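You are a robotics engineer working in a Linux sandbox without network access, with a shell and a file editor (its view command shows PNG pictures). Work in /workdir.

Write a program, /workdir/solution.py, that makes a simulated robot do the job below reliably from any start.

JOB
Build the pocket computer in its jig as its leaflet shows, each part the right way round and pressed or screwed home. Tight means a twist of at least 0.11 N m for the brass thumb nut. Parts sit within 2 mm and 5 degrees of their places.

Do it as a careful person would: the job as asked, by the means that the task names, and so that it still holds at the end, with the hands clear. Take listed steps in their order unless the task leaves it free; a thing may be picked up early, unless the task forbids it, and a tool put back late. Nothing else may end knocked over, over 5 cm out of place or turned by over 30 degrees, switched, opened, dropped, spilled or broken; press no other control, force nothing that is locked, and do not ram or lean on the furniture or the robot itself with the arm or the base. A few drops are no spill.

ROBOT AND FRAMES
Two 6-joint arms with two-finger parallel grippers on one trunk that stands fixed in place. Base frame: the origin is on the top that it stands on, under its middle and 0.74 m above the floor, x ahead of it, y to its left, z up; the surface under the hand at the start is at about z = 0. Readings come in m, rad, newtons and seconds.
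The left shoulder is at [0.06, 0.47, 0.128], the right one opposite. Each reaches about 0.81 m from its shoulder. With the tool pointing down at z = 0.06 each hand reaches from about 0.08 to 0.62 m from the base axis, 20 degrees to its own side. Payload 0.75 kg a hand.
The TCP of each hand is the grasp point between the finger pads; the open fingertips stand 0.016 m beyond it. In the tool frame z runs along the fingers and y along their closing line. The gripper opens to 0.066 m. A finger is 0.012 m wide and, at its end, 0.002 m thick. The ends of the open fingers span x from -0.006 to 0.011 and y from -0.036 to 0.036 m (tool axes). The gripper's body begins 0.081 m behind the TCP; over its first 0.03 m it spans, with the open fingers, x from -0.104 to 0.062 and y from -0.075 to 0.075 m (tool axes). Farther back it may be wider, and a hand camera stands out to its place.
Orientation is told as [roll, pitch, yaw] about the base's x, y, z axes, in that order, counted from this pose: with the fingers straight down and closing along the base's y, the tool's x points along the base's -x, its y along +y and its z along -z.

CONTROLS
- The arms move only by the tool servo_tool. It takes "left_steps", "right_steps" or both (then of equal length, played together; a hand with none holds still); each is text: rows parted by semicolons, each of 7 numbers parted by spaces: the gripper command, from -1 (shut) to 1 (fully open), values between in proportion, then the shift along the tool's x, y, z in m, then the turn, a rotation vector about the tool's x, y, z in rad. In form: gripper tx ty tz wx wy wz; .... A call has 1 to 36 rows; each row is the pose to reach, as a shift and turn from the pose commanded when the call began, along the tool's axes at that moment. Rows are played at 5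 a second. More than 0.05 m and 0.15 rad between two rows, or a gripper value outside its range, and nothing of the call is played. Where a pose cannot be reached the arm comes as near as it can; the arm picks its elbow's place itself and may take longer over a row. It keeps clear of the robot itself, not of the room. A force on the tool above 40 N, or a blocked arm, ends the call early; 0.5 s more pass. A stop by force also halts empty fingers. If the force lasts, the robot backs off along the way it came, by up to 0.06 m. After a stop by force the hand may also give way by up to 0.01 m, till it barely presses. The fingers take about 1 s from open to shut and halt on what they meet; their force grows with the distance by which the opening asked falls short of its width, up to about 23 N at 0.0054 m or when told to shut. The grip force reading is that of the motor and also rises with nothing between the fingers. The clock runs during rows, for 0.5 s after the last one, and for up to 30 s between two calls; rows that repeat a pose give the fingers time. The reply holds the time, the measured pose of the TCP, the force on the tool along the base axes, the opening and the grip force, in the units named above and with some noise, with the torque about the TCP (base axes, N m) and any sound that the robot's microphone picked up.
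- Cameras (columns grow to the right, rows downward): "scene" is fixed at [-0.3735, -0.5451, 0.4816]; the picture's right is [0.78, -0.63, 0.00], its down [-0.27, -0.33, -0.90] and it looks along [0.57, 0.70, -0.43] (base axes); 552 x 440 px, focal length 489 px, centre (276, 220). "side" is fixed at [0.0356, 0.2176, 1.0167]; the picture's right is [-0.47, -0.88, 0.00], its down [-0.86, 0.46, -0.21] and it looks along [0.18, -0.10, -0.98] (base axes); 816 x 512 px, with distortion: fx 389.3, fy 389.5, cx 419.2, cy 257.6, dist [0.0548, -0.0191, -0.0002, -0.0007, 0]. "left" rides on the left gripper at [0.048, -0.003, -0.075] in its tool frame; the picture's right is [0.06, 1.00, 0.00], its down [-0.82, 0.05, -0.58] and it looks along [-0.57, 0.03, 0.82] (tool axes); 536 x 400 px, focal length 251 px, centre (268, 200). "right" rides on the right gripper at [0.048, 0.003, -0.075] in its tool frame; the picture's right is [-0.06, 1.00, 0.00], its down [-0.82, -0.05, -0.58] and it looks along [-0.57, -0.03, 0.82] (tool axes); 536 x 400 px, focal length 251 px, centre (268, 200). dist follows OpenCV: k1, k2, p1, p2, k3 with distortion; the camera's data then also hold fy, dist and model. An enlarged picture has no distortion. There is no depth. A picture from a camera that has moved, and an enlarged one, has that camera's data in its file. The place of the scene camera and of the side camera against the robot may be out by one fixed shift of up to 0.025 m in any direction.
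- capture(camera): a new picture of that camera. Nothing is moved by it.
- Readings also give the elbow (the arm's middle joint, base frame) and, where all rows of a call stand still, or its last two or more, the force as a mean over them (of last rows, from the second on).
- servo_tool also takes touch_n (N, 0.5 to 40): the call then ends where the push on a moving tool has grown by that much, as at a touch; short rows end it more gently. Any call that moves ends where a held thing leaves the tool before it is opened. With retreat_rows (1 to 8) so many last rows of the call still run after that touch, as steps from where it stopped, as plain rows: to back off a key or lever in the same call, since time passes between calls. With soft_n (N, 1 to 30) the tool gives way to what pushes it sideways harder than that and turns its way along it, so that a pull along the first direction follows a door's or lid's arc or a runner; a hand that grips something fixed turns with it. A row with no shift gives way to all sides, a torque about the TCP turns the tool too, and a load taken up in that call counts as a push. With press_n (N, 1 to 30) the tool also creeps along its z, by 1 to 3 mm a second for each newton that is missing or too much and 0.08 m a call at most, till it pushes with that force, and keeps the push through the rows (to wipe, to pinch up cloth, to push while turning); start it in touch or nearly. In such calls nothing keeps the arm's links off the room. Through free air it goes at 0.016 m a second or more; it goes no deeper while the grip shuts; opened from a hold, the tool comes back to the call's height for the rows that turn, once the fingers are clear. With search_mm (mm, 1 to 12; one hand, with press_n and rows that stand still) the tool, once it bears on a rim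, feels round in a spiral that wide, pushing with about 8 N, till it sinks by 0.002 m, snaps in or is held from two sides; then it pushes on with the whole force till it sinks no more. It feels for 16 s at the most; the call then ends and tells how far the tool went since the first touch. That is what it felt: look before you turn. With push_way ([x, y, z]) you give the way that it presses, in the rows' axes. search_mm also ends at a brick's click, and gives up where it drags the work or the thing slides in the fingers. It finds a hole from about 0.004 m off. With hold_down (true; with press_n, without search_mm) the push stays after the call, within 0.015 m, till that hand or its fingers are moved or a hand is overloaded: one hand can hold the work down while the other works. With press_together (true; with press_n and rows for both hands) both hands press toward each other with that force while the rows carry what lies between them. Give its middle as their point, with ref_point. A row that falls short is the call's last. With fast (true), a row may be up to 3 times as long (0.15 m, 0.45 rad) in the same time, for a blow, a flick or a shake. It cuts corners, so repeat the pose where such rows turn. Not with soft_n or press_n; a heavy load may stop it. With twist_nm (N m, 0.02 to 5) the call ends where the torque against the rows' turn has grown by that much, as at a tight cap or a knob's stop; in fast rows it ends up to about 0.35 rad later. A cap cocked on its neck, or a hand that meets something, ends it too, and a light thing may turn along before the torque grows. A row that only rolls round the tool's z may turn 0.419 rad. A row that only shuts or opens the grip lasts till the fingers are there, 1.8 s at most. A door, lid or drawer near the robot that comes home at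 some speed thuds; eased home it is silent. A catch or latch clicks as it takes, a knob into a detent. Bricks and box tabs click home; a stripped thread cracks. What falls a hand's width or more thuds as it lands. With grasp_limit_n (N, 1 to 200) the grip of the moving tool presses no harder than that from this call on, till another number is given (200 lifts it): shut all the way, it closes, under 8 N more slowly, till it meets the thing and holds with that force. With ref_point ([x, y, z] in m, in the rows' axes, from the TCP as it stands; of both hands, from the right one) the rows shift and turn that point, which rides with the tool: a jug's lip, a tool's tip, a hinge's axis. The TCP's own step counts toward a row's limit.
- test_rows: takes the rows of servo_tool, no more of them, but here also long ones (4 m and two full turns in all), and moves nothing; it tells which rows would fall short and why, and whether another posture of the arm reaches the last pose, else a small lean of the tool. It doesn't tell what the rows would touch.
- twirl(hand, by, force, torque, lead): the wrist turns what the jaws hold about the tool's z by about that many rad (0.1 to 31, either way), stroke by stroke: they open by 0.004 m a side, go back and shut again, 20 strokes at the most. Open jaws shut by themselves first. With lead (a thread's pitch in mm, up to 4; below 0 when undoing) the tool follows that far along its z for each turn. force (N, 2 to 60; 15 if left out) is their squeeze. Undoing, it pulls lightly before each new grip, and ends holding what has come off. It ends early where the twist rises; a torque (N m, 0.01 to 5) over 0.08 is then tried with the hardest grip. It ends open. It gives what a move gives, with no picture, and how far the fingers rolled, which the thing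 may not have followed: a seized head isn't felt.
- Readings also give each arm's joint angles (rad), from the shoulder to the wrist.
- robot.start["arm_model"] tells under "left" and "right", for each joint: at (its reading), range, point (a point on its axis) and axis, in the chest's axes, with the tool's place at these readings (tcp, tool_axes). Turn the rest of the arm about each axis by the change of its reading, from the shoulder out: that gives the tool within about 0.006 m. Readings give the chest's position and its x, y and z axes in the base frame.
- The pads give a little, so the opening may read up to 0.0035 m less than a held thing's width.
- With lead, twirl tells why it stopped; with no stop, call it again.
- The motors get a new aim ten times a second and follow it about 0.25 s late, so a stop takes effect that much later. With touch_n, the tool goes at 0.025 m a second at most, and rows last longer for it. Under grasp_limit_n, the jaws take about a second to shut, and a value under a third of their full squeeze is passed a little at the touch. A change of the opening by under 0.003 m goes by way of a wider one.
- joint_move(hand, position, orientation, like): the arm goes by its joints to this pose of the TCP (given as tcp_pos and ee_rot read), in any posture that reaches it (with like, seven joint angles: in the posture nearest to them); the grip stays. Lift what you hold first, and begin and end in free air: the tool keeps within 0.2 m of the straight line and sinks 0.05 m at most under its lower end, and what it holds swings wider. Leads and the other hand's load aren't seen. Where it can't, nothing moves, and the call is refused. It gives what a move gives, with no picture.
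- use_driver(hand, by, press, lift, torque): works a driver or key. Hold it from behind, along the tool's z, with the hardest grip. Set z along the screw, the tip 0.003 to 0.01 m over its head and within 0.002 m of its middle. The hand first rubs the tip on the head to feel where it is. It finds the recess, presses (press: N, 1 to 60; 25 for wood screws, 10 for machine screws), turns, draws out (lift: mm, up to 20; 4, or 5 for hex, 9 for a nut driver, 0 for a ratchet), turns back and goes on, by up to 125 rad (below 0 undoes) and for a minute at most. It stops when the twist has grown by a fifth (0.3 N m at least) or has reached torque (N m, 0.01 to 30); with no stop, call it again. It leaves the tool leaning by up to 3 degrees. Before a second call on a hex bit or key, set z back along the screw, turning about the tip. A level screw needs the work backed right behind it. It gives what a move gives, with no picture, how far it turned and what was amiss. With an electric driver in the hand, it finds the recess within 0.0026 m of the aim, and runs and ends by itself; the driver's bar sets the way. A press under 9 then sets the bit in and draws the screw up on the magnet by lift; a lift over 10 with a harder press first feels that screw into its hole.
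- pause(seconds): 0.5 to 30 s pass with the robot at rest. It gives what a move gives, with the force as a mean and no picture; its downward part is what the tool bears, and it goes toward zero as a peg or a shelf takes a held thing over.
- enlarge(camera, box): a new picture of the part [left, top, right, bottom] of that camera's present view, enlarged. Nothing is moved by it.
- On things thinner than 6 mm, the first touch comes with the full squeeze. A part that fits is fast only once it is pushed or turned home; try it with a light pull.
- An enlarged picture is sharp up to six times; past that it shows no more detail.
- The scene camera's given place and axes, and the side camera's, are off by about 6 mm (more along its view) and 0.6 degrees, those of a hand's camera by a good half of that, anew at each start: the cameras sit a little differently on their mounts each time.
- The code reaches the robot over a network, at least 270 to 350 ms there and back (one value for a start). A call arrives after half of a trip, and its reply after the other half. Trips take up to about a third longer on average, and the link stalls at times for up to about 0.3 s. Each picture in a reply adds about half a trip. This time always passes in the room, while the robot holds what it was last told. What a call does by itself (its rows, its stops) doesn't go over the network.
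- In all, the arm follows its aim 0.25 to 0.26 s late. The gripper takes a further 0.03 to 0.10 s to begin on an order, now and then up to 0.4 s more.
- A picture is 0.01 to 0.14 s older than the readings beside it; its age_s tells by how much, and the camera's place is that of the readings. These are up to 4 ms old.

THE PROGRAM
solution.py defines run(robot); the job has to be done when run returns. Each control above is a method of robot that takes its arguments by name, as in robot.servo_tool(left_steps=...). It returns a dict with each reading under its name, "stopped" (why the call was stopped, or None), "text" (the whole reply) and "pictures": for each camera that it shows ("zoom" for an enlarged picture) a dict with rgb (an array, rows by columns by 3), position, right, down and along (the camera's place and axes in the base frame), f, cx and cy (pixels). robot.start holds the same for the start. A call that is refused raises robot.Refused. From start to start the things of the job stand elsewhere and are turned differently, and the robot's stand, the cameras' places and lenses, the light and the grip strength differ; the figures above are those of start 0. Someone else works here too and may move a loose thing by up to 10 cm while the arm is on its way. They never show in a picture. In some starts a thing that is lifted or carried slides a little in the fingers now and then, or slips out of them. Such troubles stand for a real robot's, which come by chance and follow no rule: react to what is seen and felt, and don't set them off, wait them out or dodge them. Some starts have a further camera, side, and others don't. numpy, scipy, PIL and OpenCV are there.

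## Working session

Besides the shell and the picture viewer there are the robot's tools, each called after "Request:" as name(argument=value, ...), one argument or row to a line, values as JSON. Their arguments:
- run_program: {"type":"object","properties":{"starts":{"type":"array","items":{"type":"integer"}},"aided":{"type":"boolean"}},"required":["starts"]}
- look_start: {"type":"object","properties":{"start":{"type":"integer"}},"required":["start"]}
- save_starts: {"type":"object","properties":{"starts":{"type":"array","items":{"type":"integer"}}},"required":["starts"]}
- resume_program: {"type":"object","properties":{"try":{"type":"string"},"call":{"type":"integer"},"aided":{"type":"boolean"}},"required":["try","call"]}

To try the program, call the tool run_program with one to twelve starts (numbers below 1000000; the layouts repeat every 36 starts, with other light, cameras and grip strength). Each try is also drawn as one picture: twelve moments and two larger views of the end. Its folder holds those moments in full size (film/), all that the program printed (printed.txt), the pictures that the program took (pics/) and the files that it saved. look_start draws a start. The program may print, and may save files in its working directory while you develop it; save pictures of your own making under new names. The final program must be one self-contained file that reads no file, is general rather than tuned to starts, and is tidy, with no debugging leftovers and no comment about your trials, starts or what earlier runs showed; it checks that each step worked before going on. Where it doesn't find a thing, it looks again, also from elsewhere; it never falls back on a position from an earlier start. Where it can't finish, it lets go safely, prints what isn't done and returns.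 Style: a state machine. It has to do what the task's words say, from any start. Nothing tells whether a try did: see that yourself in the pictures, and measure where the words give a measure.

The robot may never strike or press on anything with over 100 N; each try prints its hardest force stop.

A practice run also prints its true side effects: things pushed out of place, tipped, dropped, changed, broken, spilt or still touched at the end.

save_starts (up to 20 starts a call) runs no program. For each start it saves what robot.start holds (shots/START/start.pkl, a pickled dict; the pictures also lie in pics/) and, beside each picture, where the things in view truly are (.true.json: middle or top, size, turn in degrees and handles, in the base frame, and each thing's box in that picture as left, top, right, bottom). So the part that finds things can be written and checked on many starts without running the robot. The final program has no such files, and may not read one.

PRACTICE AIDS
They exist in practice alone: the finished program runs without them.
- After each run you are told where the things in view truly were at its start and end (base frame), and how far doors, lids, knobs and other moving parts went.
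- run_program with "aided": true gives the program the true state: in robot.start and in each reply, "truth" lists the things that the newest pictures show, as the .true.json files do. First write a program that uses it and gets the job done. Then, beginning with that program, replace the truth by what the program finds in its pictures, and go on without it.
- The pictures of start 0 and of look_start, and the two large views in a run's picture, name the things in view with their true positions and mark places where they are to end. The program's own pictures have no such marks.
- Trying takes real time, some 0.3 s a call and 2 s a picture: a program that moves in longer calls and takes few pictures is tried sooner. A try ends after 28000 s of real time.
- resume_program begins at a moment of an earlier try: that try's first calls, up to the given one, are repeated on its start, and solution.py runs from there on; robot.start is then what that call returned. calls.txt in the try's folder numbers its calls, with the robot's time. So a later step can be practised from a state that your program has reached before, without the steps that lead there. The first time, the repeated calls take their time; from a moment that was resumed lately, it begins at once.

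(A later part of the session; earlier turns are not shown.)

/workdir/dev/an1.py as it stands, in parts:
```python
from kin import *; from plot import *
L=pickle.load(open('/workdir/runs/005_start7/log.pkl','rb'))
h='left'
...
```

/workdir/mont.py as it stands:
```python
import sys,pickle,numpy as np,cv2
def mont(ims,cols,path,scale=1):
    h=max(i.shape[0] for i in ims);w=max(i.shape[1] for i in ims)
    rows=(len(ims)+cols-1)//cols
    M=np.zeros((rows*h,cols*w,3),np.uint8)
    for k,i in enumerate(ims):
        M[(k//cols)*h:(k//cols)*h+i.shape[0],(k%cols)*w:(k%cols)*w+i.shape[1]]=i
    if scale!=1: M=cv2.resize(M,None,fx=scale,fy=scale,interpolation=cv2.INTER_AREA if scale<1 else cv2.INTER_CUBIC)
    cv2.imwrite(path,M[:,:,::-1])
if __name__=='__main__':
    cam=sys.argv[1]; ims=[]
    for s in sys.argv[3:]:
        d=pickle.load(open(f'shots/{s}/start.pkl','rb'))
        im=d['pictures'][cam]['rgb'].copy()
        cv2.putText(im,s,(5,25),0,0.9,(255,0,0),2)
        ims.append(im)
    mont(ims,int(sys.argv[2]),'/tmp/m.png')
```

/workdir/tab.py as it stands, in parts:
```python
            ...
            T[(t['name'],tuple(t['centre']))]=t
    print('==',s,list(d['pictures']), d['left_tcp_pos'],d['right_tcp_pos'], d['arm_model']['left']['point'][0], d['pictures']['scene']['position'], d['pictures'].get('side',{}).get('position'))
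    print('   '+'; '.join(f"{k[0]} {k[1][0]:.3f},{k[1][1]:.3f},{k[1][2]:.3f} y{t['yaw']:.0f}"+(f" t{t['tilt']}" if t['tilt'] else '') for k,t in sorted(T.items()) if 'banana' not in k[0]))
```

View /tmp/m.png

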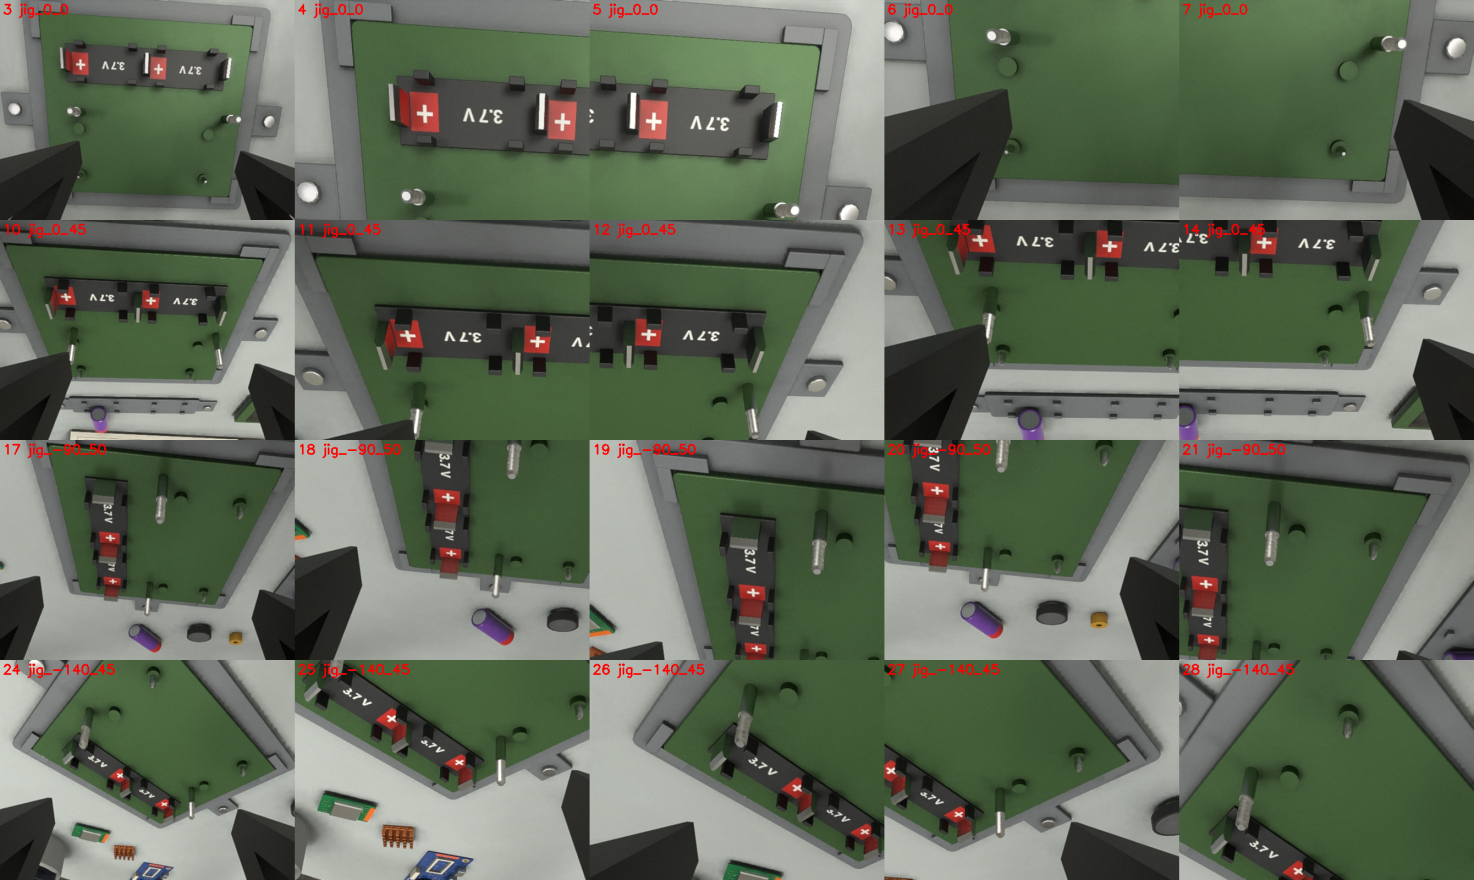

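View /tmp/m2.png

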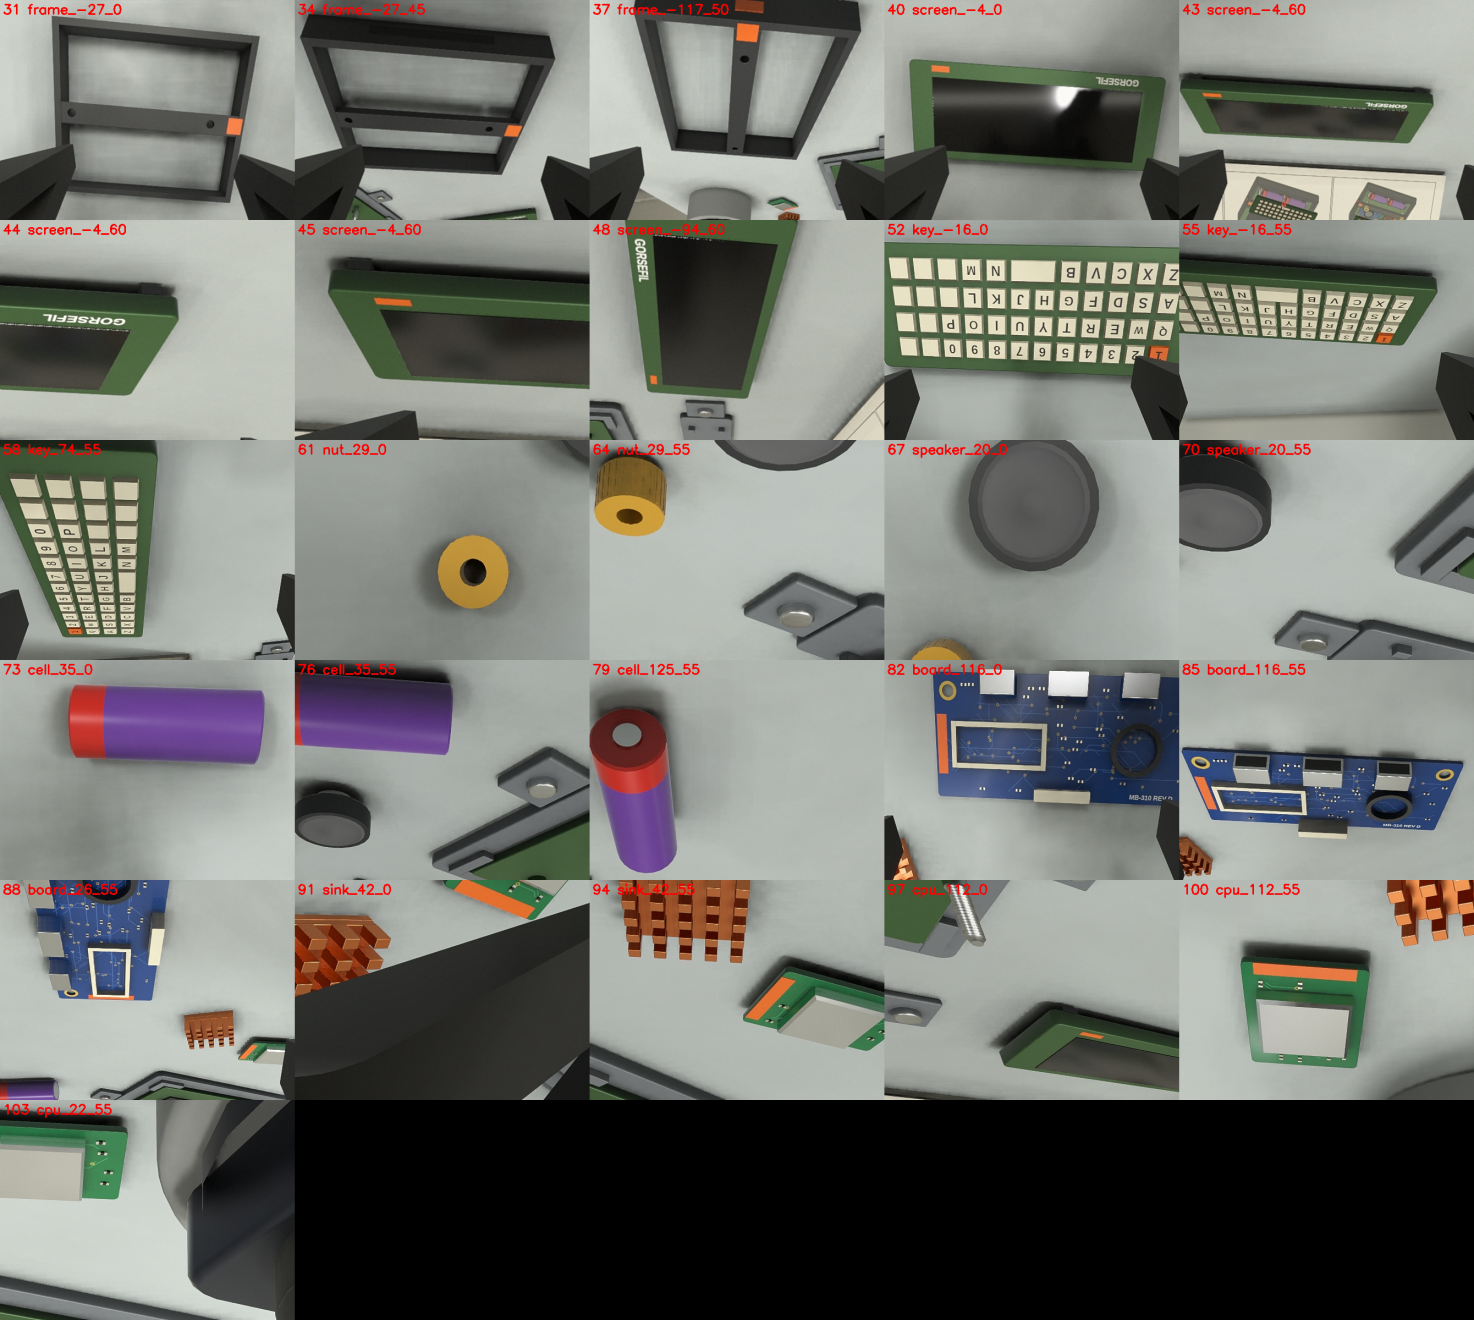

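```bash
cd /workdir
cat > dev/geom.py <<'E'
import math

import cv2
import numpy as np
from scipy.spatial.transform import Rotation

# ---------------------------------------------------------------------------- geometry

MM = 1e-3
DEG = math.pi / 180
UP = np.array([0.0, 0.0, 1.0])
TOOL_DOWN = np.diag([-1.0, 1.0, -1.0])
inv = np.linalg.inv
norm = np.linalg.norm


def turn(vector):
    return cv2.Rodrigues(np.asarray(vector, float))[0]


def turn_vector(rotation):
    return Rotation.from_matrix(rotation).as_rotvec()


def pose(rotation=None, position=(0, 0, 0)):
    result = np.eye(4)
    if rotation is not None:
        result[:3, :3] = rotation
    result[:3, 3] = position
    return result


def flat_pose(x, y, z=0.0, yaw=0.0):
    return pose(turn((0, 0, yaw)), (x, y, z))


def step_pose(step):
    """The pose for a shift and a rotation vector."""
    return pose(turn(step[3:]), step[:3])


def pose_step(transform):
    return np.r_[transform[:3, 3], turn_vector(transform[:3, :3])]


def apply(transform, points):
    return np.asarray(points, float) @ transform[:3, :3].T + transform[:3, 3]


def yaw_of(transform):
    return math.atan2(transform[1, 0], transform[0, 0])


def wrap(angle):
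    return (angle + math.pi) % (2 * math.pi) - math.pi


def adjoint(transform):
    """Carries a small step from the frame `transform` into the frame it is given in."""
    rotation, position = transform[:3, :3], transform[:3, 3]
    result = np.kron(np.eye(2), rotation)
    result[:3, 3:] = np.cross(position, rotation.T).T
    return result


def spread(shift_mm, turn_deg):
    """Covariance of a small step; each argument is one number or one for each axis."""
    return np.diag(np.r_[np.ones(3) * shift_mm * MM, np.ones(3) * turn_deg * DEG] ** 2)
E
cat > dev/solids.py <<'E'
from geom import *

# ---------------------------------------------------------------------------- solids

COLOURS = {
    "table": (180, 180, 180), "jig": (108, 107, 112), "black": (58, 56, 57), "glass": (30, 27, 27),
    "finger": (38, 37, 35), "green": (72, 100, 58), "pcb": (58, 122, 80), "blue": (48, 68, 128),
    "orange": (230, 115, 55), "red": (195, 50, 42), "purple": (115, 60, 160), "brass": (200, 150, 55),
    "copper": (200, 115, 60), "metal": (175, 170, 165), "cream": (220, 208, 180), "grille": (88, 84, 86),
}


class Solid:
    """A convex prism or frustum, given in mm. Edges of a plain solid are not used for fitting."""

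    def __init__(self, lower, upper, colour, plain=False):
        self.colour = np.array(COLOURS[colour], float)
        self.plain = plain
        lower, upper = np.array(lower, float) * MM, np.array(upper, float) * MM
        self.corners = np.vstack([lower, upper])
        lower_next, upper_next = np.roll(lower, -1, 0), np.roll(upper, -1, 0)
        sides = np.cross(upper_next - lower, upper - lower_next)
        caps = [np.cross(ring, np.roll(ring, -1, 0)).sum(0) for ring in (lower, upper)]
        normals, anchors = np.vstack([sides, caps]), np.vstack([lower, lower[0], upper[0]])
        normals /= norm(normals, axis=1, keepdims=True)
        normals *= np.sign(((anchors - self.corners.mean(0)) * normals).sum(1))[:, None]
        self.normals, self.offsets = normals, (normals * anchors).sum(1)
        count = len(lower)
        sides = normals[:count]
        self.edges = np.stack([
            np.vstack([lower, upper, lower]), np.vstack([lower_next, upper_next, upper]), np.vstack([sides] * 3),
            np.vstack([np.tile(normals[-2], (count, 1)), np.tile(normals[-1], (count, 1)), np.roll(sides, 1, 0)]),
        ], 1)


def prism(outline, z0, z1, colour, plain=False):
    return Solid([(x, y, z0) for x, y in outline], [(x, y, z1) for x, y in outline], colour, plain)


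def box(x, y, length, width, z0, z1, colour, radius=0.0, plain=False):
    angles = np.arange(4) * 30 * DEG if radius else [0.0]
    outline = [(x + sx * (length / 2 - radius) + radius * math.cos(a + k * 90 * DEG),
                y + sy * (width / 2 - radius) + radius * math.sin(a + k * 90 * DEG))
               for k, (sx, sy) in enumerate([(1, 1), (-1, 1), (-1, -1), (1, -1)]) for a in angles]
    return prism(outline, z0, z1, colour, plain)


def circle(diameter):
    angles = np.arange(32) * math.pi / 16
    return np.c_[np.cos(angles), np.sin(angles)] * diameter / 2


def disc(x, y, diameter, z0, z1, colour, plain=False):
    return prism(circle(diameter) + (x, y), z0, z1, colour, plain)


def rod(x0, x1, z, diameter, colour):
    return Solid(*[[(x, a, z + b) for a, b in circle(diameter)] for x in (x0, x1)], colour)


class Shape:
    """Solids that move together."""

    def __init__(self, solids):
        self.solids = solids
        shown = [(index, solid) for index, solid in enumerate(solids) if not solid.plain]
        self.edges = np.concatenate([solid.edges for _, solid in shown])
        self.edge_owner = np.concatenate([[index] * len(solid.edges) for index, solid in shown])
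        corners = np.vstack([solid.corners for solid in solids])
        self.low, self.high = corners.min(0), corners.max(0)
        self.middle = (self.low + self.high) / 2
        self.corners = np.array([(x, y, z) for x in (self.low[0], self.high[0])
                                 for y in (self.low[1], self.high[1]) for z in (self.low[2], self.high[2])])


def cast(bodies, rays):
    """First hit of rays (x, y, 1) from a camera on bodies [(shape, pose in the camera's frame)].

    Gives its depth, the index of the body, that of the solid, and the shaded colour."""
    depth, body_hit, solid_hit = np.full(len(rays), np.inf), np.full(len(rays), -1), np.full(len(rays), -1)
    colour = np.tile(np.array(COLOURS["table"], float), (len(rays), 1))
    for body, (shape, place) in enumerate(bodies):
        origin, directions = inv(place)[:3, 3], rays @ place[:3, :3]
        for index, solid in enumerate(shape.solids):
            corners = apply(place, solid.corners)
            if corners[:, 2].max() < 0.005:
                continue
            near = np.arange(len(rays))
            if corners[:, 2].min() > 0.005:
                flat = corners[:, :2] / corners[:, 2:]
                (x0, y0), (x1, y1) = flat.min(0), flat.max(0)
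                near = near[(rays[:, 0] > x0) & (rays[:, 0] < x1) & (rays[:, 1] > y0) & (rays[:, 1] < y1)]
                if not len(near):
                    continue
            slope = directions[near] @ solid.normals.T + 1e-12
            reach = (solid.offsets - solid.normals @ origin) / slope
            entries = np.where(slope < 0, reach, -np.inf)
            entry, face = entries.max(1), entries.argmax(1)
            hit = (entry < np.where(slope > 0, reach, np.inf).min(1)) & (entry > 0) & (entry < depth[near])
            near = near[hit]
            depth[near], body_hit[near], solid_hit[near] = entry[hit], body, index
            colour[near] = solid.colour * (0.62 + 0.38 * solid.normals[face[hit], 2:])
    return depth, body_hit, solid_hit, colour
E
cat > dev/vision.py <<'E'
from solids import *

# ---------------------------------------------------------------------------- pictures and model fitting

OPPONENT = np.array([[0.333, 0.333, 0.333], [0.8, -0.8, 0.0], [0.4, 0.4, -0.8]], np.float32)


def sample(image, points):
    """Interpolated image values at points [..., (column, row)]."""
    grid = points.reshape(len(points), -1, 2).astype(np.float32)
    values = cv2.remap(image, grid[..., 0], grid[..., 1], cv2.INTER_LINEAR, borderMode=cv2.BORDER_REPLICATE)
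    return values.reshape(*points.shape[:-1], -1)


def table_colour(rgb):
    """The colour of the bench top, which is the commonest light grey in a picture."""
    pixels = cv2.resize(rgb, None, fx=0.25, fy=0.25, interpolation=cv2.INTER_AREA).reshape(-1, 3).astype(float)
    grey = pixels[(np.ptp(pixels, axis=1) < 0.25 * pixels.max(1))
                  & (pixels.mean(1) > 0.7 * np.percentile(pixels.mean(1), 85))]
    return np.median(grey if len(grey) > 50 else pixels, 0)


class View:
    """A picture, balanced so that the bench top has a standard grey."""

    def __init__(self, picture, white):
        self.rgb = picture["rgb"].astype(np.float32) * (np.array(COLOURS["table"]) / white).astype(np.float32)
        self.image = self.rgb @ OPPONENT.T
        self.f, self.centre = picture["f"], np.array([picture["cx"], picture["cy"]]) - 0.5
        self.size = np.array(self.rgb.shape[1::-1])

    def project(self, points):
        return points[..., :2] / np.maximum(points[..., 2:], 0.005) * self.f + self.centre

    def rays(self, pixels):
        return np.c_[(pixels - self.centre) / self.f, np.ones(len(pixels))]

    def shows(self, pixels, margin=3):
        return ((pixels > margin) & (pixels < self.size - 1 - margin)).all(-1)


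class Outline:
    """Points on those edges of a shape that a view should show, each with its expected contrast."""

    def __init__(self, view, shape, place, others, spacing=4.0, most=900):
        self.view = view
        start, end, face_a, face_b = shape.edges.transpose(1, 0, 2)
        sight = inv(place)[:3, 3] - start
        front_a, front_b = (face_a * sight).sum(1) > 0, (face_b * sight).sum(1) > 0
        crease = (face_a * face_b).sum(1) < 0.8
        length = norm(view.project(apply(place, start)) - view.project(apply(place, end)), axis=1)
        length = np.minimum(length, 1500) * ((front_a != front_b) | (front_a & crease))
        total = np.r_[0, np.cumsum(length)]
        along = np.arange(spacing / 2, total[-1], spacing)
        edge = np.searchsorted(total, along, "right") - 1
        points = start[edge] + (end - start)[edge] * ((along - total[edge]) / length[edge])[:, None]
        seen = apply(place, points)
        keep = np.flatnonzero(view.shows(view.project(seen)) & (seen[:, 2] > 0.02))
        keep = keep[np.unique(np.linspace(0, len(keep) - 1, min(len(keep), 2 * most)).astype(int))]
        edge, points, seen = edge[keep], points[keep], seen[keep]
        pixels = view.project(seen)
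        tangent = view.project(apply(place, points + 0.01 * (end - start)[edge])) - pixels
        normals = tangent[:, ::-1] * (1, -1) / (norm(tangent, axis=1, keepdims=True) + 1e-12)
        rays = view.rays(np.vstack([pixels + k * normals for k in (-0.3, 0.3, -2.0, 2.0)]))
        depth, body, solid, colour = (a.reshape(4, len(points), *a.shape[1:])
                                      for a in cast([(shape, place)] + others, rays))
        own = ((body[:2] == 0) & (solid[:2] == shape.edge_owner[edge])).any(0)
        open_sight = (depth[:2] > seen[:, 2] - 1.2 * MM).all(0)
        contrast = (colour[1] - colour[0]) @ OPPONENT.T
        strength = norm(contrast, axis=1)
        uncrowded = (norm(colour[2:] - colour[:2], axis=2) < 0.35 * strength + 6).all(0)
        keep = own & open_sight & uncrowded & (strength > 12)
        self.points, self.normals, self.edge = points[keep], normals[keep], edge[keep]
        self.contrast = contrast[keep] / strength[keep, None]
        self.strength = strength[keep]

    def jacobian(self, place):
        """Pixels that each point moves along its normal for a small step of the shape."""
        seen = apply(place, self.points)
        gradient = np.c_[self.normals, -(self.normals * seen[:, :2]).sum(1) / seen[:, 2]] * self.view.f / seen[:, 2:]
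        gradient = gradient @ place[:3, :3]
        return np.c_[gradient, np.cross(self.points, gradient)]

    def responses(self, place, reach):
        """How well the picture shows each edge at every half pixel up to `reach` pixels off, from 0 to 1."""
        offsets = np.arange(-2 * reach - 2, 2 * reach + 3) / 2
        pixels = self.view.project(apply(place, self.points))[:, None] + self.normals[:, None] * offsets[:, None]
        tangent = (self.normals[:, ::-1] * (1, -1))[:, None]
        profile = sum(sample(self.view.image, pixels + k * tangent) for k in (-1, 0, 1)) / 3
        change = profile[:, 4:] + profile[:, 3:-1] - profile[:, 1:-3] - profile[:, :-4]
        size = norm(change, axis=2)
        match = np.maximum((change * self.contrast[:, None]).sum(2), 0) ** 2 / (size + 1e-6)
        return match / (match + 8 + 0.25 * self.strength[:, None])

    def offsets(self, place, reach):
        """Offset to the likeliest edge for each point, in pixels, and the trust in it."""
        response = self.responses(place, reach + 1)
        left, middle, right = response[:, :-2], response[:, 1:-1], response[:, 2:]
        where = (np.arange(middle.shape[1]) - middle.shape[1] // 2) / 2
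        peaks = middle * ((middle >= left) & (middle > right))
        best = np.arange(len(peaks)), (peaks * np.exp(-(where / reach) ** 2)).argmax(1)
        bend = np.minimum(left[best] - 2 * middle[best] + right[best], -1e-6)
        fine = np.clip((left[best] - right[best]) / (4 * bend), -0.25, 0.25)
        return where[best[1]] + fine, np.clip(peaks[best] * 2.5 - 0.4, 0, 1)


class Fit:
    """A fitted pose, its covariance, the share of the edges that were found there, and their number."""

    def __init__(self, place, covariance, support, count):
        self.place, self.covariance, self.support, self.count = place, covariance, support, count


def search(view, shape, place, covariance, others):
    """The pose within the given uncertainty at which the most edges show."""
    random = np.random.default_rng(0)
    root = np.linalg.cholesky(covariance + 1e-14 * np.eye(6))
    best, width = np.zeros(6), 1.0
    for _ in range(4):
        current = place @ step_pose(root @ best)
        outline = Outline(view, shape, current, others, 3.0, 350)
        if len(outline.points) < 12:
            break
        jacobian = outline.jacobian(current) @ root
        scatter = np.sqrt((jacobian ** 2).sum(1).mean()) * width
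        reach = int(min(3 * scatter + 3, 70))
        response = outline.responses(current, reach).astype(np.float32)
        rows = np.arange(len(response))
        seeds, local = np.zeros((1, 6)), width
        for _ in range(4):
            blur = max(scatter * local / width * 0.25, 0.5)
            smooth = cv2.dilate(response, np.ones((1, 2 * int(blur) + 1), np.uint8))
            smooth = cv2.GaussianBlur(smooth, (6 * int(blur + 1) * 2 + 1, 1), 2 * blur)
            trials = seeds[random.integers(len(seeds), size=1200)] + random.normal(size=(1200, 6)) * local
            trials[:len(seeds)] = seeds
            columns = np.clip(np.rint(2 * (trials @ jacobian.T + reach)).astype(int), 0, 4 * reach)
            scores = smooth[rows, columns].mean(1) - 0.002 * ((trials + best) ** 2).sum(1)
            seeds, local = trials[np.argsort(-scores)[:20]], local * 0.45
        best, width = best + seeds[0], width * 0.55
        if scatter < 4:
            break
    return place @ step_pose(root @ best)


def refine(views, shape, start, prior, covariance, others):
    """Least-squares fit of a shape's edges in views taken from one place, held by a prior pose."""
    place, prior_weight = start, inv(covariance)
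    normal, support, count = prior_weight, 0.0, 0
    for reach, tolerance in ((4, 2.0), (3, 1.0), (2, 0.6)):
        outlines = [o for o in (Outline(view, shape, place, others) for view in views) if len(o.points) > 3]
        if not outlines:
            break
        scales = [math.sqrt(o.view.f / views[0].f) for o in outlines]
        found = [o.offsets(place, math.ceil(reach * scale)) for o, scale in zip(outlines, scales)]
        offset = np.concatenate([f[0] / scale for f, scale in zip(found, scales)])
        trust = np.concatenate([f[1] for f in found])
        jacobian = np.vstack([o.jacobian(place) / scale for o, scale in zip(outlines, scales)])
        away, step = pose_step(inv(prior) @ place), np.zeros(6)
        for _ in range(8):
            miss = offset - jacobian @ step
            weight = trust / (1 + (miss / tolerance) ** 2) ** 2
            normal = jacobian.T @ (jacobian * weight[:, None]) + prior_weight
            step = np.linalg.solve(normal, jacobian.T @ (weight * offset) - prior_weight @ away)
        place = place @ step_pose(step)
        support, count = float(np.mean((trust > 0.2) & (abs(miss) < 0.9))), len(miss)
    return Fit(place, inv(normal), support, count)


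def fit(views, shape, prior, covariance, others=()):
    others = list(others)
    return refine(views, shape, search(views[0], shape, prior, covariance, others), prior, covariance, others)
E
cat > dev/tools.py <<'E'
import sys,pickle,time
sys.path.insert(0,'/workdir')
from vision import *
from mont import mont
def camT(p): 
    U,_,V=np.linalg.svd(np.c_[p['right'],p['down'],p['along']]); return pose(U@V,p['position'])
def load(run):
    import glob
    return pickle.load(open(glob.glob(f'/workdir/runs/{run:03d}_*/log.pkl')[0],'rb'))
def groups(L):
    G=[]
    for i,(n,k,r) in enumerate(L):
        if n=='capture':
            p=r['pictures'][k['camera']]; w=table_colour(p['rgb'])
            G.append(dict(i=i,tag=k['tag'],hand=k['camera'],T=camT(p),views=[View(p,w)],white=w,pics=[p]))
        if n=='enlarge' and G:
            G[-1]['views'].append(View(r['pictures']['zoom'],G[-1]['white'])); G[-1]['pics'].append(r['pictures']['zoom'])
    return G
def draw(view,bodies,scale=1,others=(),colour=None):
    im=np.clip(view.rgb,0,255).astype(np.uint8)
    if scale!=1: im=cv2.resize(im,None,fx=scale,fy=scale,interpolation=cv2.INTER_CUBIC)
    for k,(s,T) in enumerate(bodies):
        o=Outline(view,s,T,[b for j,b in enumerate(bodies) if j!=k]+list(others),spacing=4/scale**.5,most=3000)
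        if len(o.points)<1: continue
        off,tr=o.offsets(T,3)
        for p,a,t in zip((view.project(apply(T,o.points))+.5)*scale-.5,off,tr):
            c=(0,255,0) if t>.2 and abs(a)<.9 else (255,255,0) if t>.2 else (255,0,255)
            x,y=int(round(p[0])),int(round(p[1]))
            if 0<=x<im.shape[1] and 0<=y<im.shape[0]: im[y,x]=c
            if scale>1.4: cv2.circle(im,(x,y),1,c,-1)
    return im
def ortho(view,T,z,x0,x1,y0,y1,res,grid=10,plane='xy'):
    xs=np.arange(x0,x1,1/res); ys=np.arange(y1,y0,-1/res)
    X,Y=np.meshgrid(xs,ys); Z=np.full_like(X,z)
    P={'xy':(X,Y,Z),'xz':(X,Z,Y),'yz':(Z,X,Y)}[plane]
    px=view.project(apply(T,np.stack(P,-1)*MM)).astype(np.float32)
    im=np.clip(cv2.remap(view.rgb,px[...,0],px[...,1],cv2.INTER_CUBIC),0,255).astype(np.uint8)
    im=np.ascontiguousarray(im); ov=im.copy()
    for x in np.arange(math.ceil(x0/grid)*grid,x1,grid):
        u=int(round((x-x0)*res)); ov[:,u:u+1]=(0,255,255); cv2.putText(im,f'{x:g}',(u+1,10),0,.35,(255,255,0)); cv2.putText(ov,f'{x:g}',(u+1,10),0,.35,(255,255,0))
    for y in np.arange(math.ceil(y0/grid)*grid,y1,grid):
        v=int(round((y1-y)*res)); ov[v:v+1]=(0,255,255); cv2.putText(im,f'{y:g}',(0,v-1),0,.35,(255,255,0)); cv2.putText(ov,f'{y:g}',(0,v-1),0,.35,(255,255,0))
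    return cv2.addWeighted(im,.7,ov,.3,0)
def save(im,path='/tmp/m.png'): cv2.imwrite(path,im[:,:,::-1])
def camcov(place,mm,deg,omm=0.01,odeg=0.01):
    A=adjoint(inv(place)); return A@spread(mm,deg)@A.T+spread(omm,odeg)
np.set_printoptions(precision=2,suppress=True,linewidth=170)
def ps(T):
    s=pose_step(T); return np.r_[s[:3]/MM,s[3:]/DEG]
E
cat > dev/m1.py <<'E'
from tools import *
G=groups(load(6))
jig=Shape([box(0,0,150,128,5,8,'green',2),box(0,0,174,152,0,5,'jig',5)])
W=flat_pose(.245,0,0,-90*DEG)
ims=[]
for g in G[:4]:
    P=inv(g['T'])@W
    t=time.time(); F=fit(g['views'][:1],jig,P,camcov(P,5,3)); 
    print(g['tag'],F.support,F.count,ps(inv(g['T'])@W@inv(F.place)),time.time()-t,g['white'])
    g['P']=F.place
    ims.append(draw(g['views'][0],[(jig,F.place)]))
mont(ims,2,'/tmp/m.png')
E
cd dev; python3 m1.py
```

```text
jig_0_0 0.8138888888888889 360 [ 3.26  4.03 -5.76  1.71 -0.27  0.01] 0.12533044815063477 [159. 162. 154.]
jig_0_45 0.5387931034482759 464 [1.68 3.77 0.75 1.42 1.67 0.46] 0.12514638900756836 [171. 171. 159.]
jig_-90_50 0.6507936507936508 378 [-0.74  0.35 -4.38 -0.53 -0.34 -1.97] 0.10001015663146973 [171. 171. 157.]
jig_-140_45 0.9154929577464789 213 [-2.23  0.82 -5.03 -1.9  -0.51 -0.85] 0.06617331504821777 [157. 157. 149.]
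```

View /tmp/m.png

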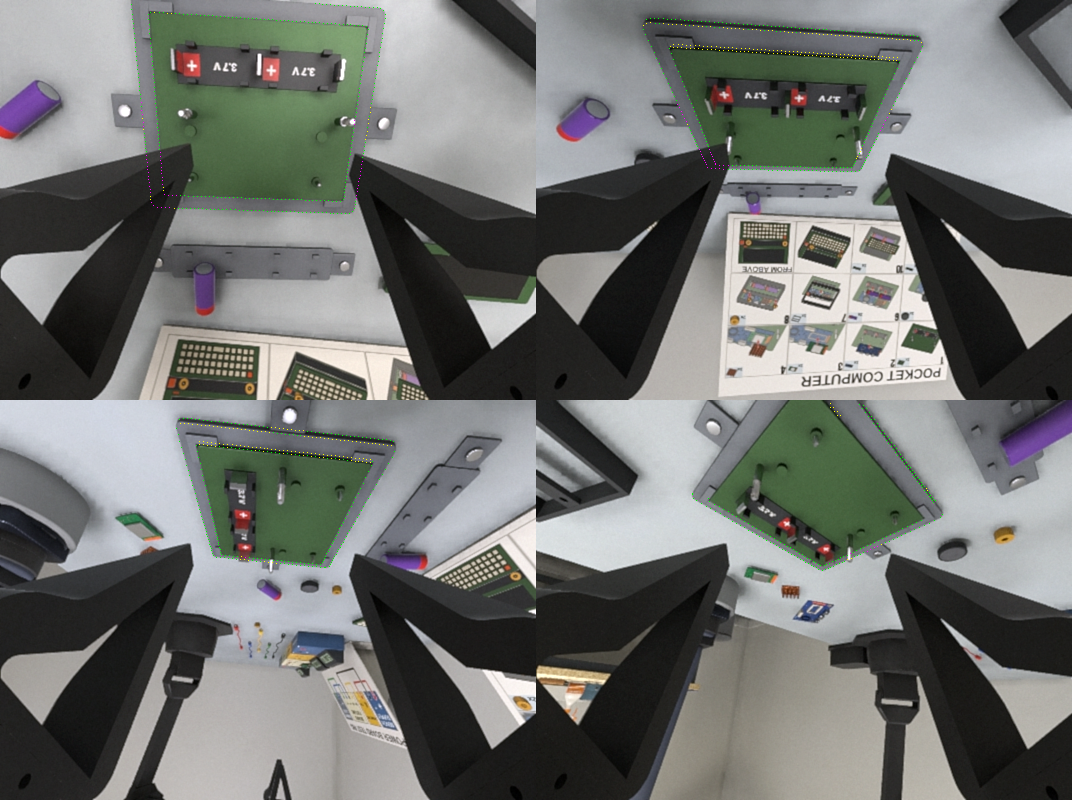

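```bash
cd /workdir/dev; cat > m2.py <<'E'
from tools import *
G=groups(load(6))
jig=Shape([box(0,0,150,128,5,8,'green',2),box(0,0,174,152,0,5,'jig',5)])
W=flat_pose(.245,0,0,-90*DEG)
g=G[0];P=inv(g['T'])@W
F=fit(g['views'],jig,P,camcov(P,5,3)); 
ims=[ortho(v,F.place,8,-110,110,-80,80,6.5) for v in g['views']]
def cover(v):
    xs=np.arange(-110,110,1/6.5); ys=np.arange(80,-80,-1/6.5); X,Y=np.meshgrid(xs,ys)
    return v.shows(v.project(apply(F.place,np.stack([X,Y,X*0+8],-1)*MM)))
out=ims[0]
for v,im in zip(g['views'][1:],ims[1:]): out=np.where(cover(v)[...,None],im,out)
save(out)
E
python3 m2.py
```

```text
(no output)
```

View /tmp/m.png

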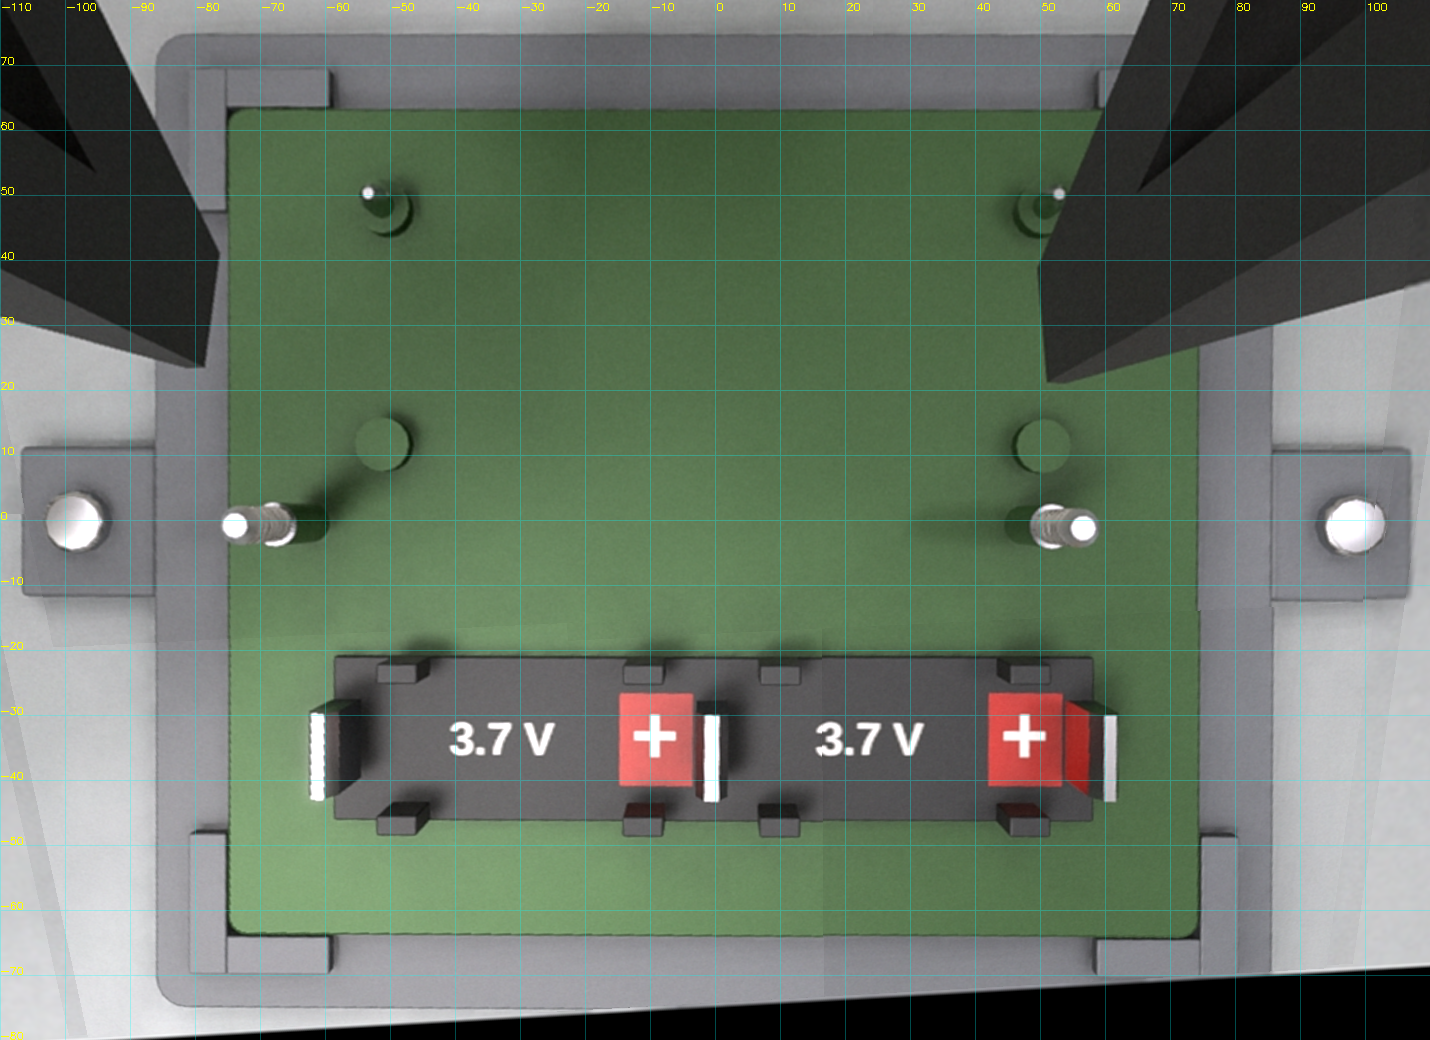

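```bash
cd /workdir/dev; python3 -c "
from tools import *
L=load(6)
def c(i,x0,y0,x1,y1,s): return cv2.resize(L[i][2]['pictures']['zoom']['rgb'][y0:y1,x0:x1],None,fx=s,fy=s,interpolation=cv2.INTER_CUBIC)
ims=[c(28,0,50,400,350,1.9),c(11,100,100,500,400,1.9),c(19,130,0,530,300,1.9),c(14,130,0,530,300,1.9)]
ims=[(255*(i/255.)**.7).astype(np.uint8) for i in ims]
mont(ims,2,'/tmp/m.png')
"
```

```text
(no output)
```

View /tmp/m.png

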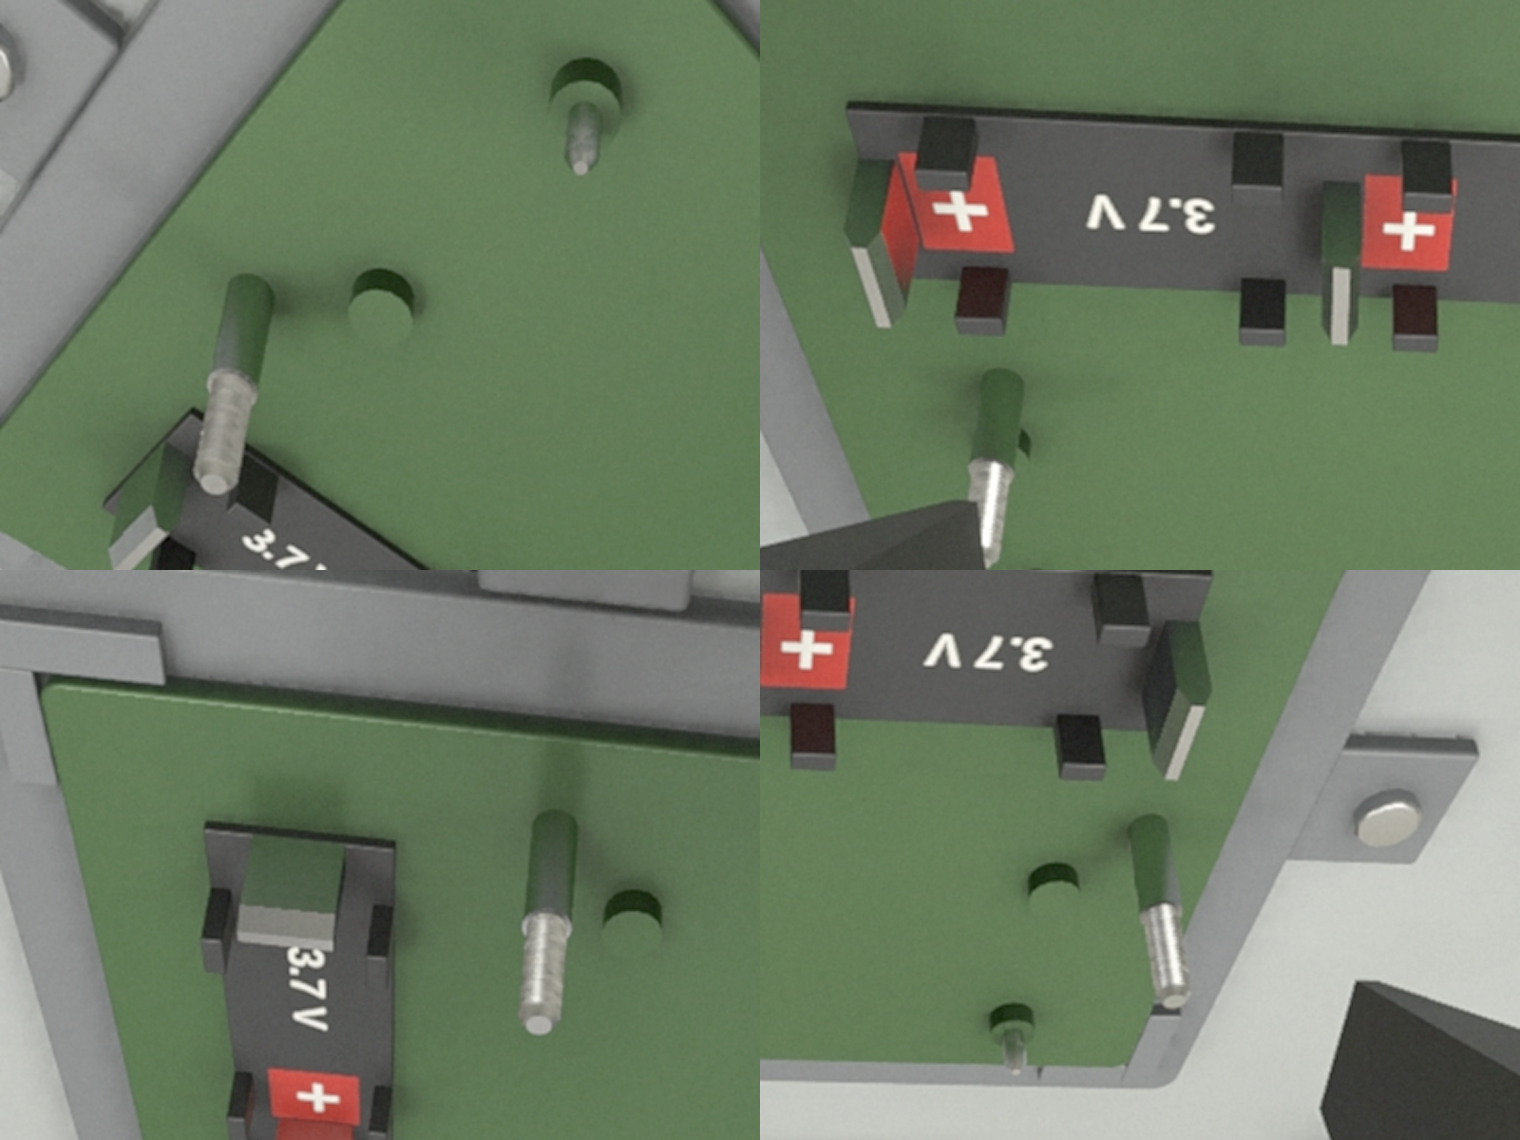

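```bash
cd /workdir/dev; cat > ba.py <<'E'
from tools import *
def ba(build,par,free,obs,iters=((4,2),(3,1.2),(3,1),(2,.7),(2,.6)),sig=1.5,verbose=True):
    """obs: list of dict(views=[(view,shift)], P=pose, others=[])"""
    par=dict(par); p0=dict(par); n=len(free)
    for reach,tol in iters:
        S=build(**par); Sp=[build(**{**par,k:par[k]+.05}) for k in free]
        rows=[];offs=[];trs=[]
        for gi,o in enumerate(obs):
            for v,sh in o['views']:
                P=sh@o['P']; ol=Outline(v,S,P,o.get('others',[]),spacing=3,most=1500)
                if len(ol.points)<5: continue
                sc=math.sqrt(v.f/251)
                off,tr=ol.offsets(P,math.ceil(reach*sc)); J=ol.jacobian(P)
                a,b=S.edges[ol.edge,0],S.edges[ol.edge,1]; t=(((ol.points-a)*(b-a)).sum(1)/((b-a)**2).sum(1))[:,None]
                R=np.zeros((len(off),n+6*len(obs))); R[:,n+6*gi:n+6*gi+6]=J*np.r_[[MM]*3,[DEG]*3]
                for k,s in enumerate(Sp):
                    R[:,k]=((s.edges[ol.edge,0]*(1-t)+s.edges[ol.edge,1]*t-ol.points)*J[:,:3]).sum(1)/.05
                rows.append(R/sc);offs.append(off/sc);trs.append(tr)
        R=np.vstack(rows);off=np.concatenate(offs);tr=np.concatenate(trs)
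        pw=np.r_[np.full(n,1/sig**2),np.full(6*len(obs),.1)]; away=np.r_[[par[k]-p0[k] for k in free],np.zeros(6*len(obs))]
        x=np.zeros(R.shape[1])
        for _ in range(8):
            m=off-R@x; w=tr/(1+(m/tol)**2)**2
            N=R.T@(R*w[:,None])+np.diag(pw); x=np.linalg.solve(N,R.T@(w*off)-pw*away)
        for k,name in enumerate(free): par[name]+=x[k]
        for gi,o in enumerate(obs): o['P']=o['P']@step_pose(x[n+6*gi:n+6*gi+6]*np.r_[[MM]*3,[DEG]*3])
    sd=np.sqrt(np.diag(inv(N)))
    if verbose:
        print('support',np.mean((tr>.2)&(abs(m)<.9)).round(2),'rms',np.sqrt((w*m*m).sum()/w.sum()).round(3))
        print(', '.join(f'{k}={par[k]:.2f}({sd[i]:.2f})' for i,k in enumerate(free)))
    return par
def obs_of(g,P): return dict(views=[(v,inv(camT(p))@g['T']) for v,p in zip(g['views'],g['pics'])],P=P,tag=g['tag'])
def cone(x,y,d0,d1,z0,z1,c): return Solid([(x+a,y+b,z0) for a,b in circle(d0)],[(x+a,y+b,z1) for a,b in circle(d1)],c)
E
cat > m3.py <<'E'
from ba import *
G=groups(load(6))
def build(L=150,W=128,zs=8,jl=174,jw=152,zj=5,zb=8,bi=.4,bo=6.4,bl=16,tx=109,tw=23,zt=4,bx=98,bd=9,zbolt=6,hl=116,hw=24.5,hy=-33,zh=9.5,
          rx1=-9,rx2=47,rl=11,rw=14,px=56,pw=13,zp=24,pt=2,c1=10,c2=46,cl=6,cy=10.5,ct=2.5,zc=18,s1=-63,s2=48,sy=0,sd=6.5,zs1=25,td=5.5,zs2=39,zs3=41,tip=3.3,
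          ax=50,ay1=48,ay2=12,ad=8,za=11,zpin=20,pd=4,jx=0,jy=0):
    S=[box(0,0,L,W,zj,zs,'green',2.5),box(jx,jy,jl,jw,0,zj,'jig',5)]
    for a in(-1,1):
        S+=[box(jx+a*(tx+jl/2)/2,jy,tx-jl/2,tw,0,zt,'jig'),disc(jx+a*bx,jy,bd,zt,zbolt,'metal')]
        for b in(-1,1):
            S+=[box(jx+a*(75+(bi+bo)/2),jy+b*(64+(bo-bl)/2),bo-bi,bo+bl,zj,zb,'jig'),box(jx+a*(75+(bi-bl)/2),jy+b*(64+(bi+bo)/2),bl+bi,bo-bi,zj,zb,'jig')]
            S+=[box(a*c,hy+b*cy,cl,ct,zh,zc,'black') for c in(c1,c2)]
        S+=[disc(a*ax,ay1,ad,zs,za,'green'),disc(a*ax,ay2,ad,zs,za,'green'),disc(a*ax,ay1,pd,za,zpin-2,'metal',plain=True),disc(a*ax,ay1,2,zpin-2,zpin,'metal')]
    S+=[box(0,hy,hl,hw,zs,zh,'black')]+[box(x,hy,rl,rw,zh,zh+.1,'red') for x in(rx1,rx2)]
    for x in(-px,0,px): S+=[box(x,hy,5,pw,zh,zp-3,'black',plain=True),box(x,hy,pt,pw,zp-.1,zp,'metal')]
    for x in(s1,s2): S+=[disc(x,sy,sd,zs,zs1,'green',plain=True),disc(x,sy,td,zs1,zs2,'metal'),cone(x,sy,td,tip,zs2,zs3,'metal')]
    return Shape(S)
import inspect
par={k:v.default for k,v in inspect.signature(build).parameters.items()}
W=flat_pose(.245,0,0,-90*DEG); S=build(); obs=[]
for g in G[:4]:
    P=inv(g['T'])@W; F=fit(g['views'][:1],S,P,camcov(P,5,3)); obs.append(obs_of(g,F.place))
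free=[k for k in par if k not in('L','W','zj','pd','sd')]
for _ in range(2): par=ba(build,par,free,obs)
S=build(**par)
pickle.dump((par,[o['P'] for o in obs]),open('jigfit.pkl','wb'))
ims=[]
for o,k in zip(obs,(1,2,4,4)):
    v,sh=o['views'][k]; ims.append(draw(v,[(S,sh@o['P'])],1.5))
mont(ims,2,'/tmp/m.png')
E
time python3 m3.py
```

```text
support 0.94 rms 0.199
zs=8.88(0.02), jl=176.07(0.04), jw=154.07(0.03), zb=7.79(0.04), bi=0.62(0.03), bo=6.55(0.02), bl=15.29(0.03), tx=110.02(0.06), tw=23.83(0.05), zt=3.66(0.05), bx=100.11(0.06), bd=8.62(0.07), zbolt=6.44(0.08), hl=116.02(0.07), hw=25.04(0.03), hy=-33.09(0.01), zh=10.91(0.02), rx1=-8.55(0.02), rx2=47.55(0.03), rl=11.21(0.03), rw=14.37(0.04), px=55.99(0.02), pw=12.31(0.08), zp=26.12(0.04), pt=1.88(0.03), c1=10.02(0.02), c2=46.12(0.02), cl=5.76(0.03), cy=11.16(0.01), ct=2.78(0.03), zc=20.28(0.03), s1=-62.12(0.04), s2=48.09(0.05), sy=0.02(0.03), zs1=24.81(0.13), td=5.18(0.05), zs2=38.89(0.08), zs3=41.08(0.06), tip=3.12(0.06), ax=50.12(0.03), ay1=48.21(0.04), ay2=12.07(0.04), ad=7.78(0.05), za=12.76(0.06), zpin=20.88(0.13), jx=-0.06(0.02), jy=-0.00(0.01)
support 0.94 rms 0.199
zs=8.89(0.02), jl=176.08(0.04), jw=154.08(0.03), zb=7.79(0.04), bi=0.62(0.04), bo=6.54(0.02), bl=15.29(0.03), tx=110.03(0.06), tw=23.83(0.05), zt=3.67(0.05), bx=100.12(0.05), bd=8.63(0.07), zbolt=6.44(0.08), hl=116.03(0.07), hw=25.04(0.03), hy=-33.09(0.01), zh=10.92(0.02), rx1=-8.55(0.02), rx2=47.56(0.03), rl=11.21(0.03), rw=14.37(0.04), px=55.99(0.02), pw=12.29(0.08), zp=26.14(0.04), pt=1.87(0.03), c1=10.03(0.02), c2=46.13(0.02), cl=5.76(0.03), cy=11.15(0.01), ct=2.78(0.03), zc=20.29(0.03), s1=-62.11(0.04), s2=48.10(0.05), sy=0.02(0.03), zs1=24.84(0.13), td=5.18(0.05), zs2=38.91(0.08), zs3=41.10(0.06), tip=3.12(0.06), ax=50.13(0.03), ay1=48.21(0.04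), ay2=12.07(0.04), ad=7.78(0.05), za=12.78(0.06), zpin=20.88(0.13), jx=-0.06(0.02), jy=-0.00(0.01)
real	0m10.211s
user	0m14.530s
sys	0m0.579s
```

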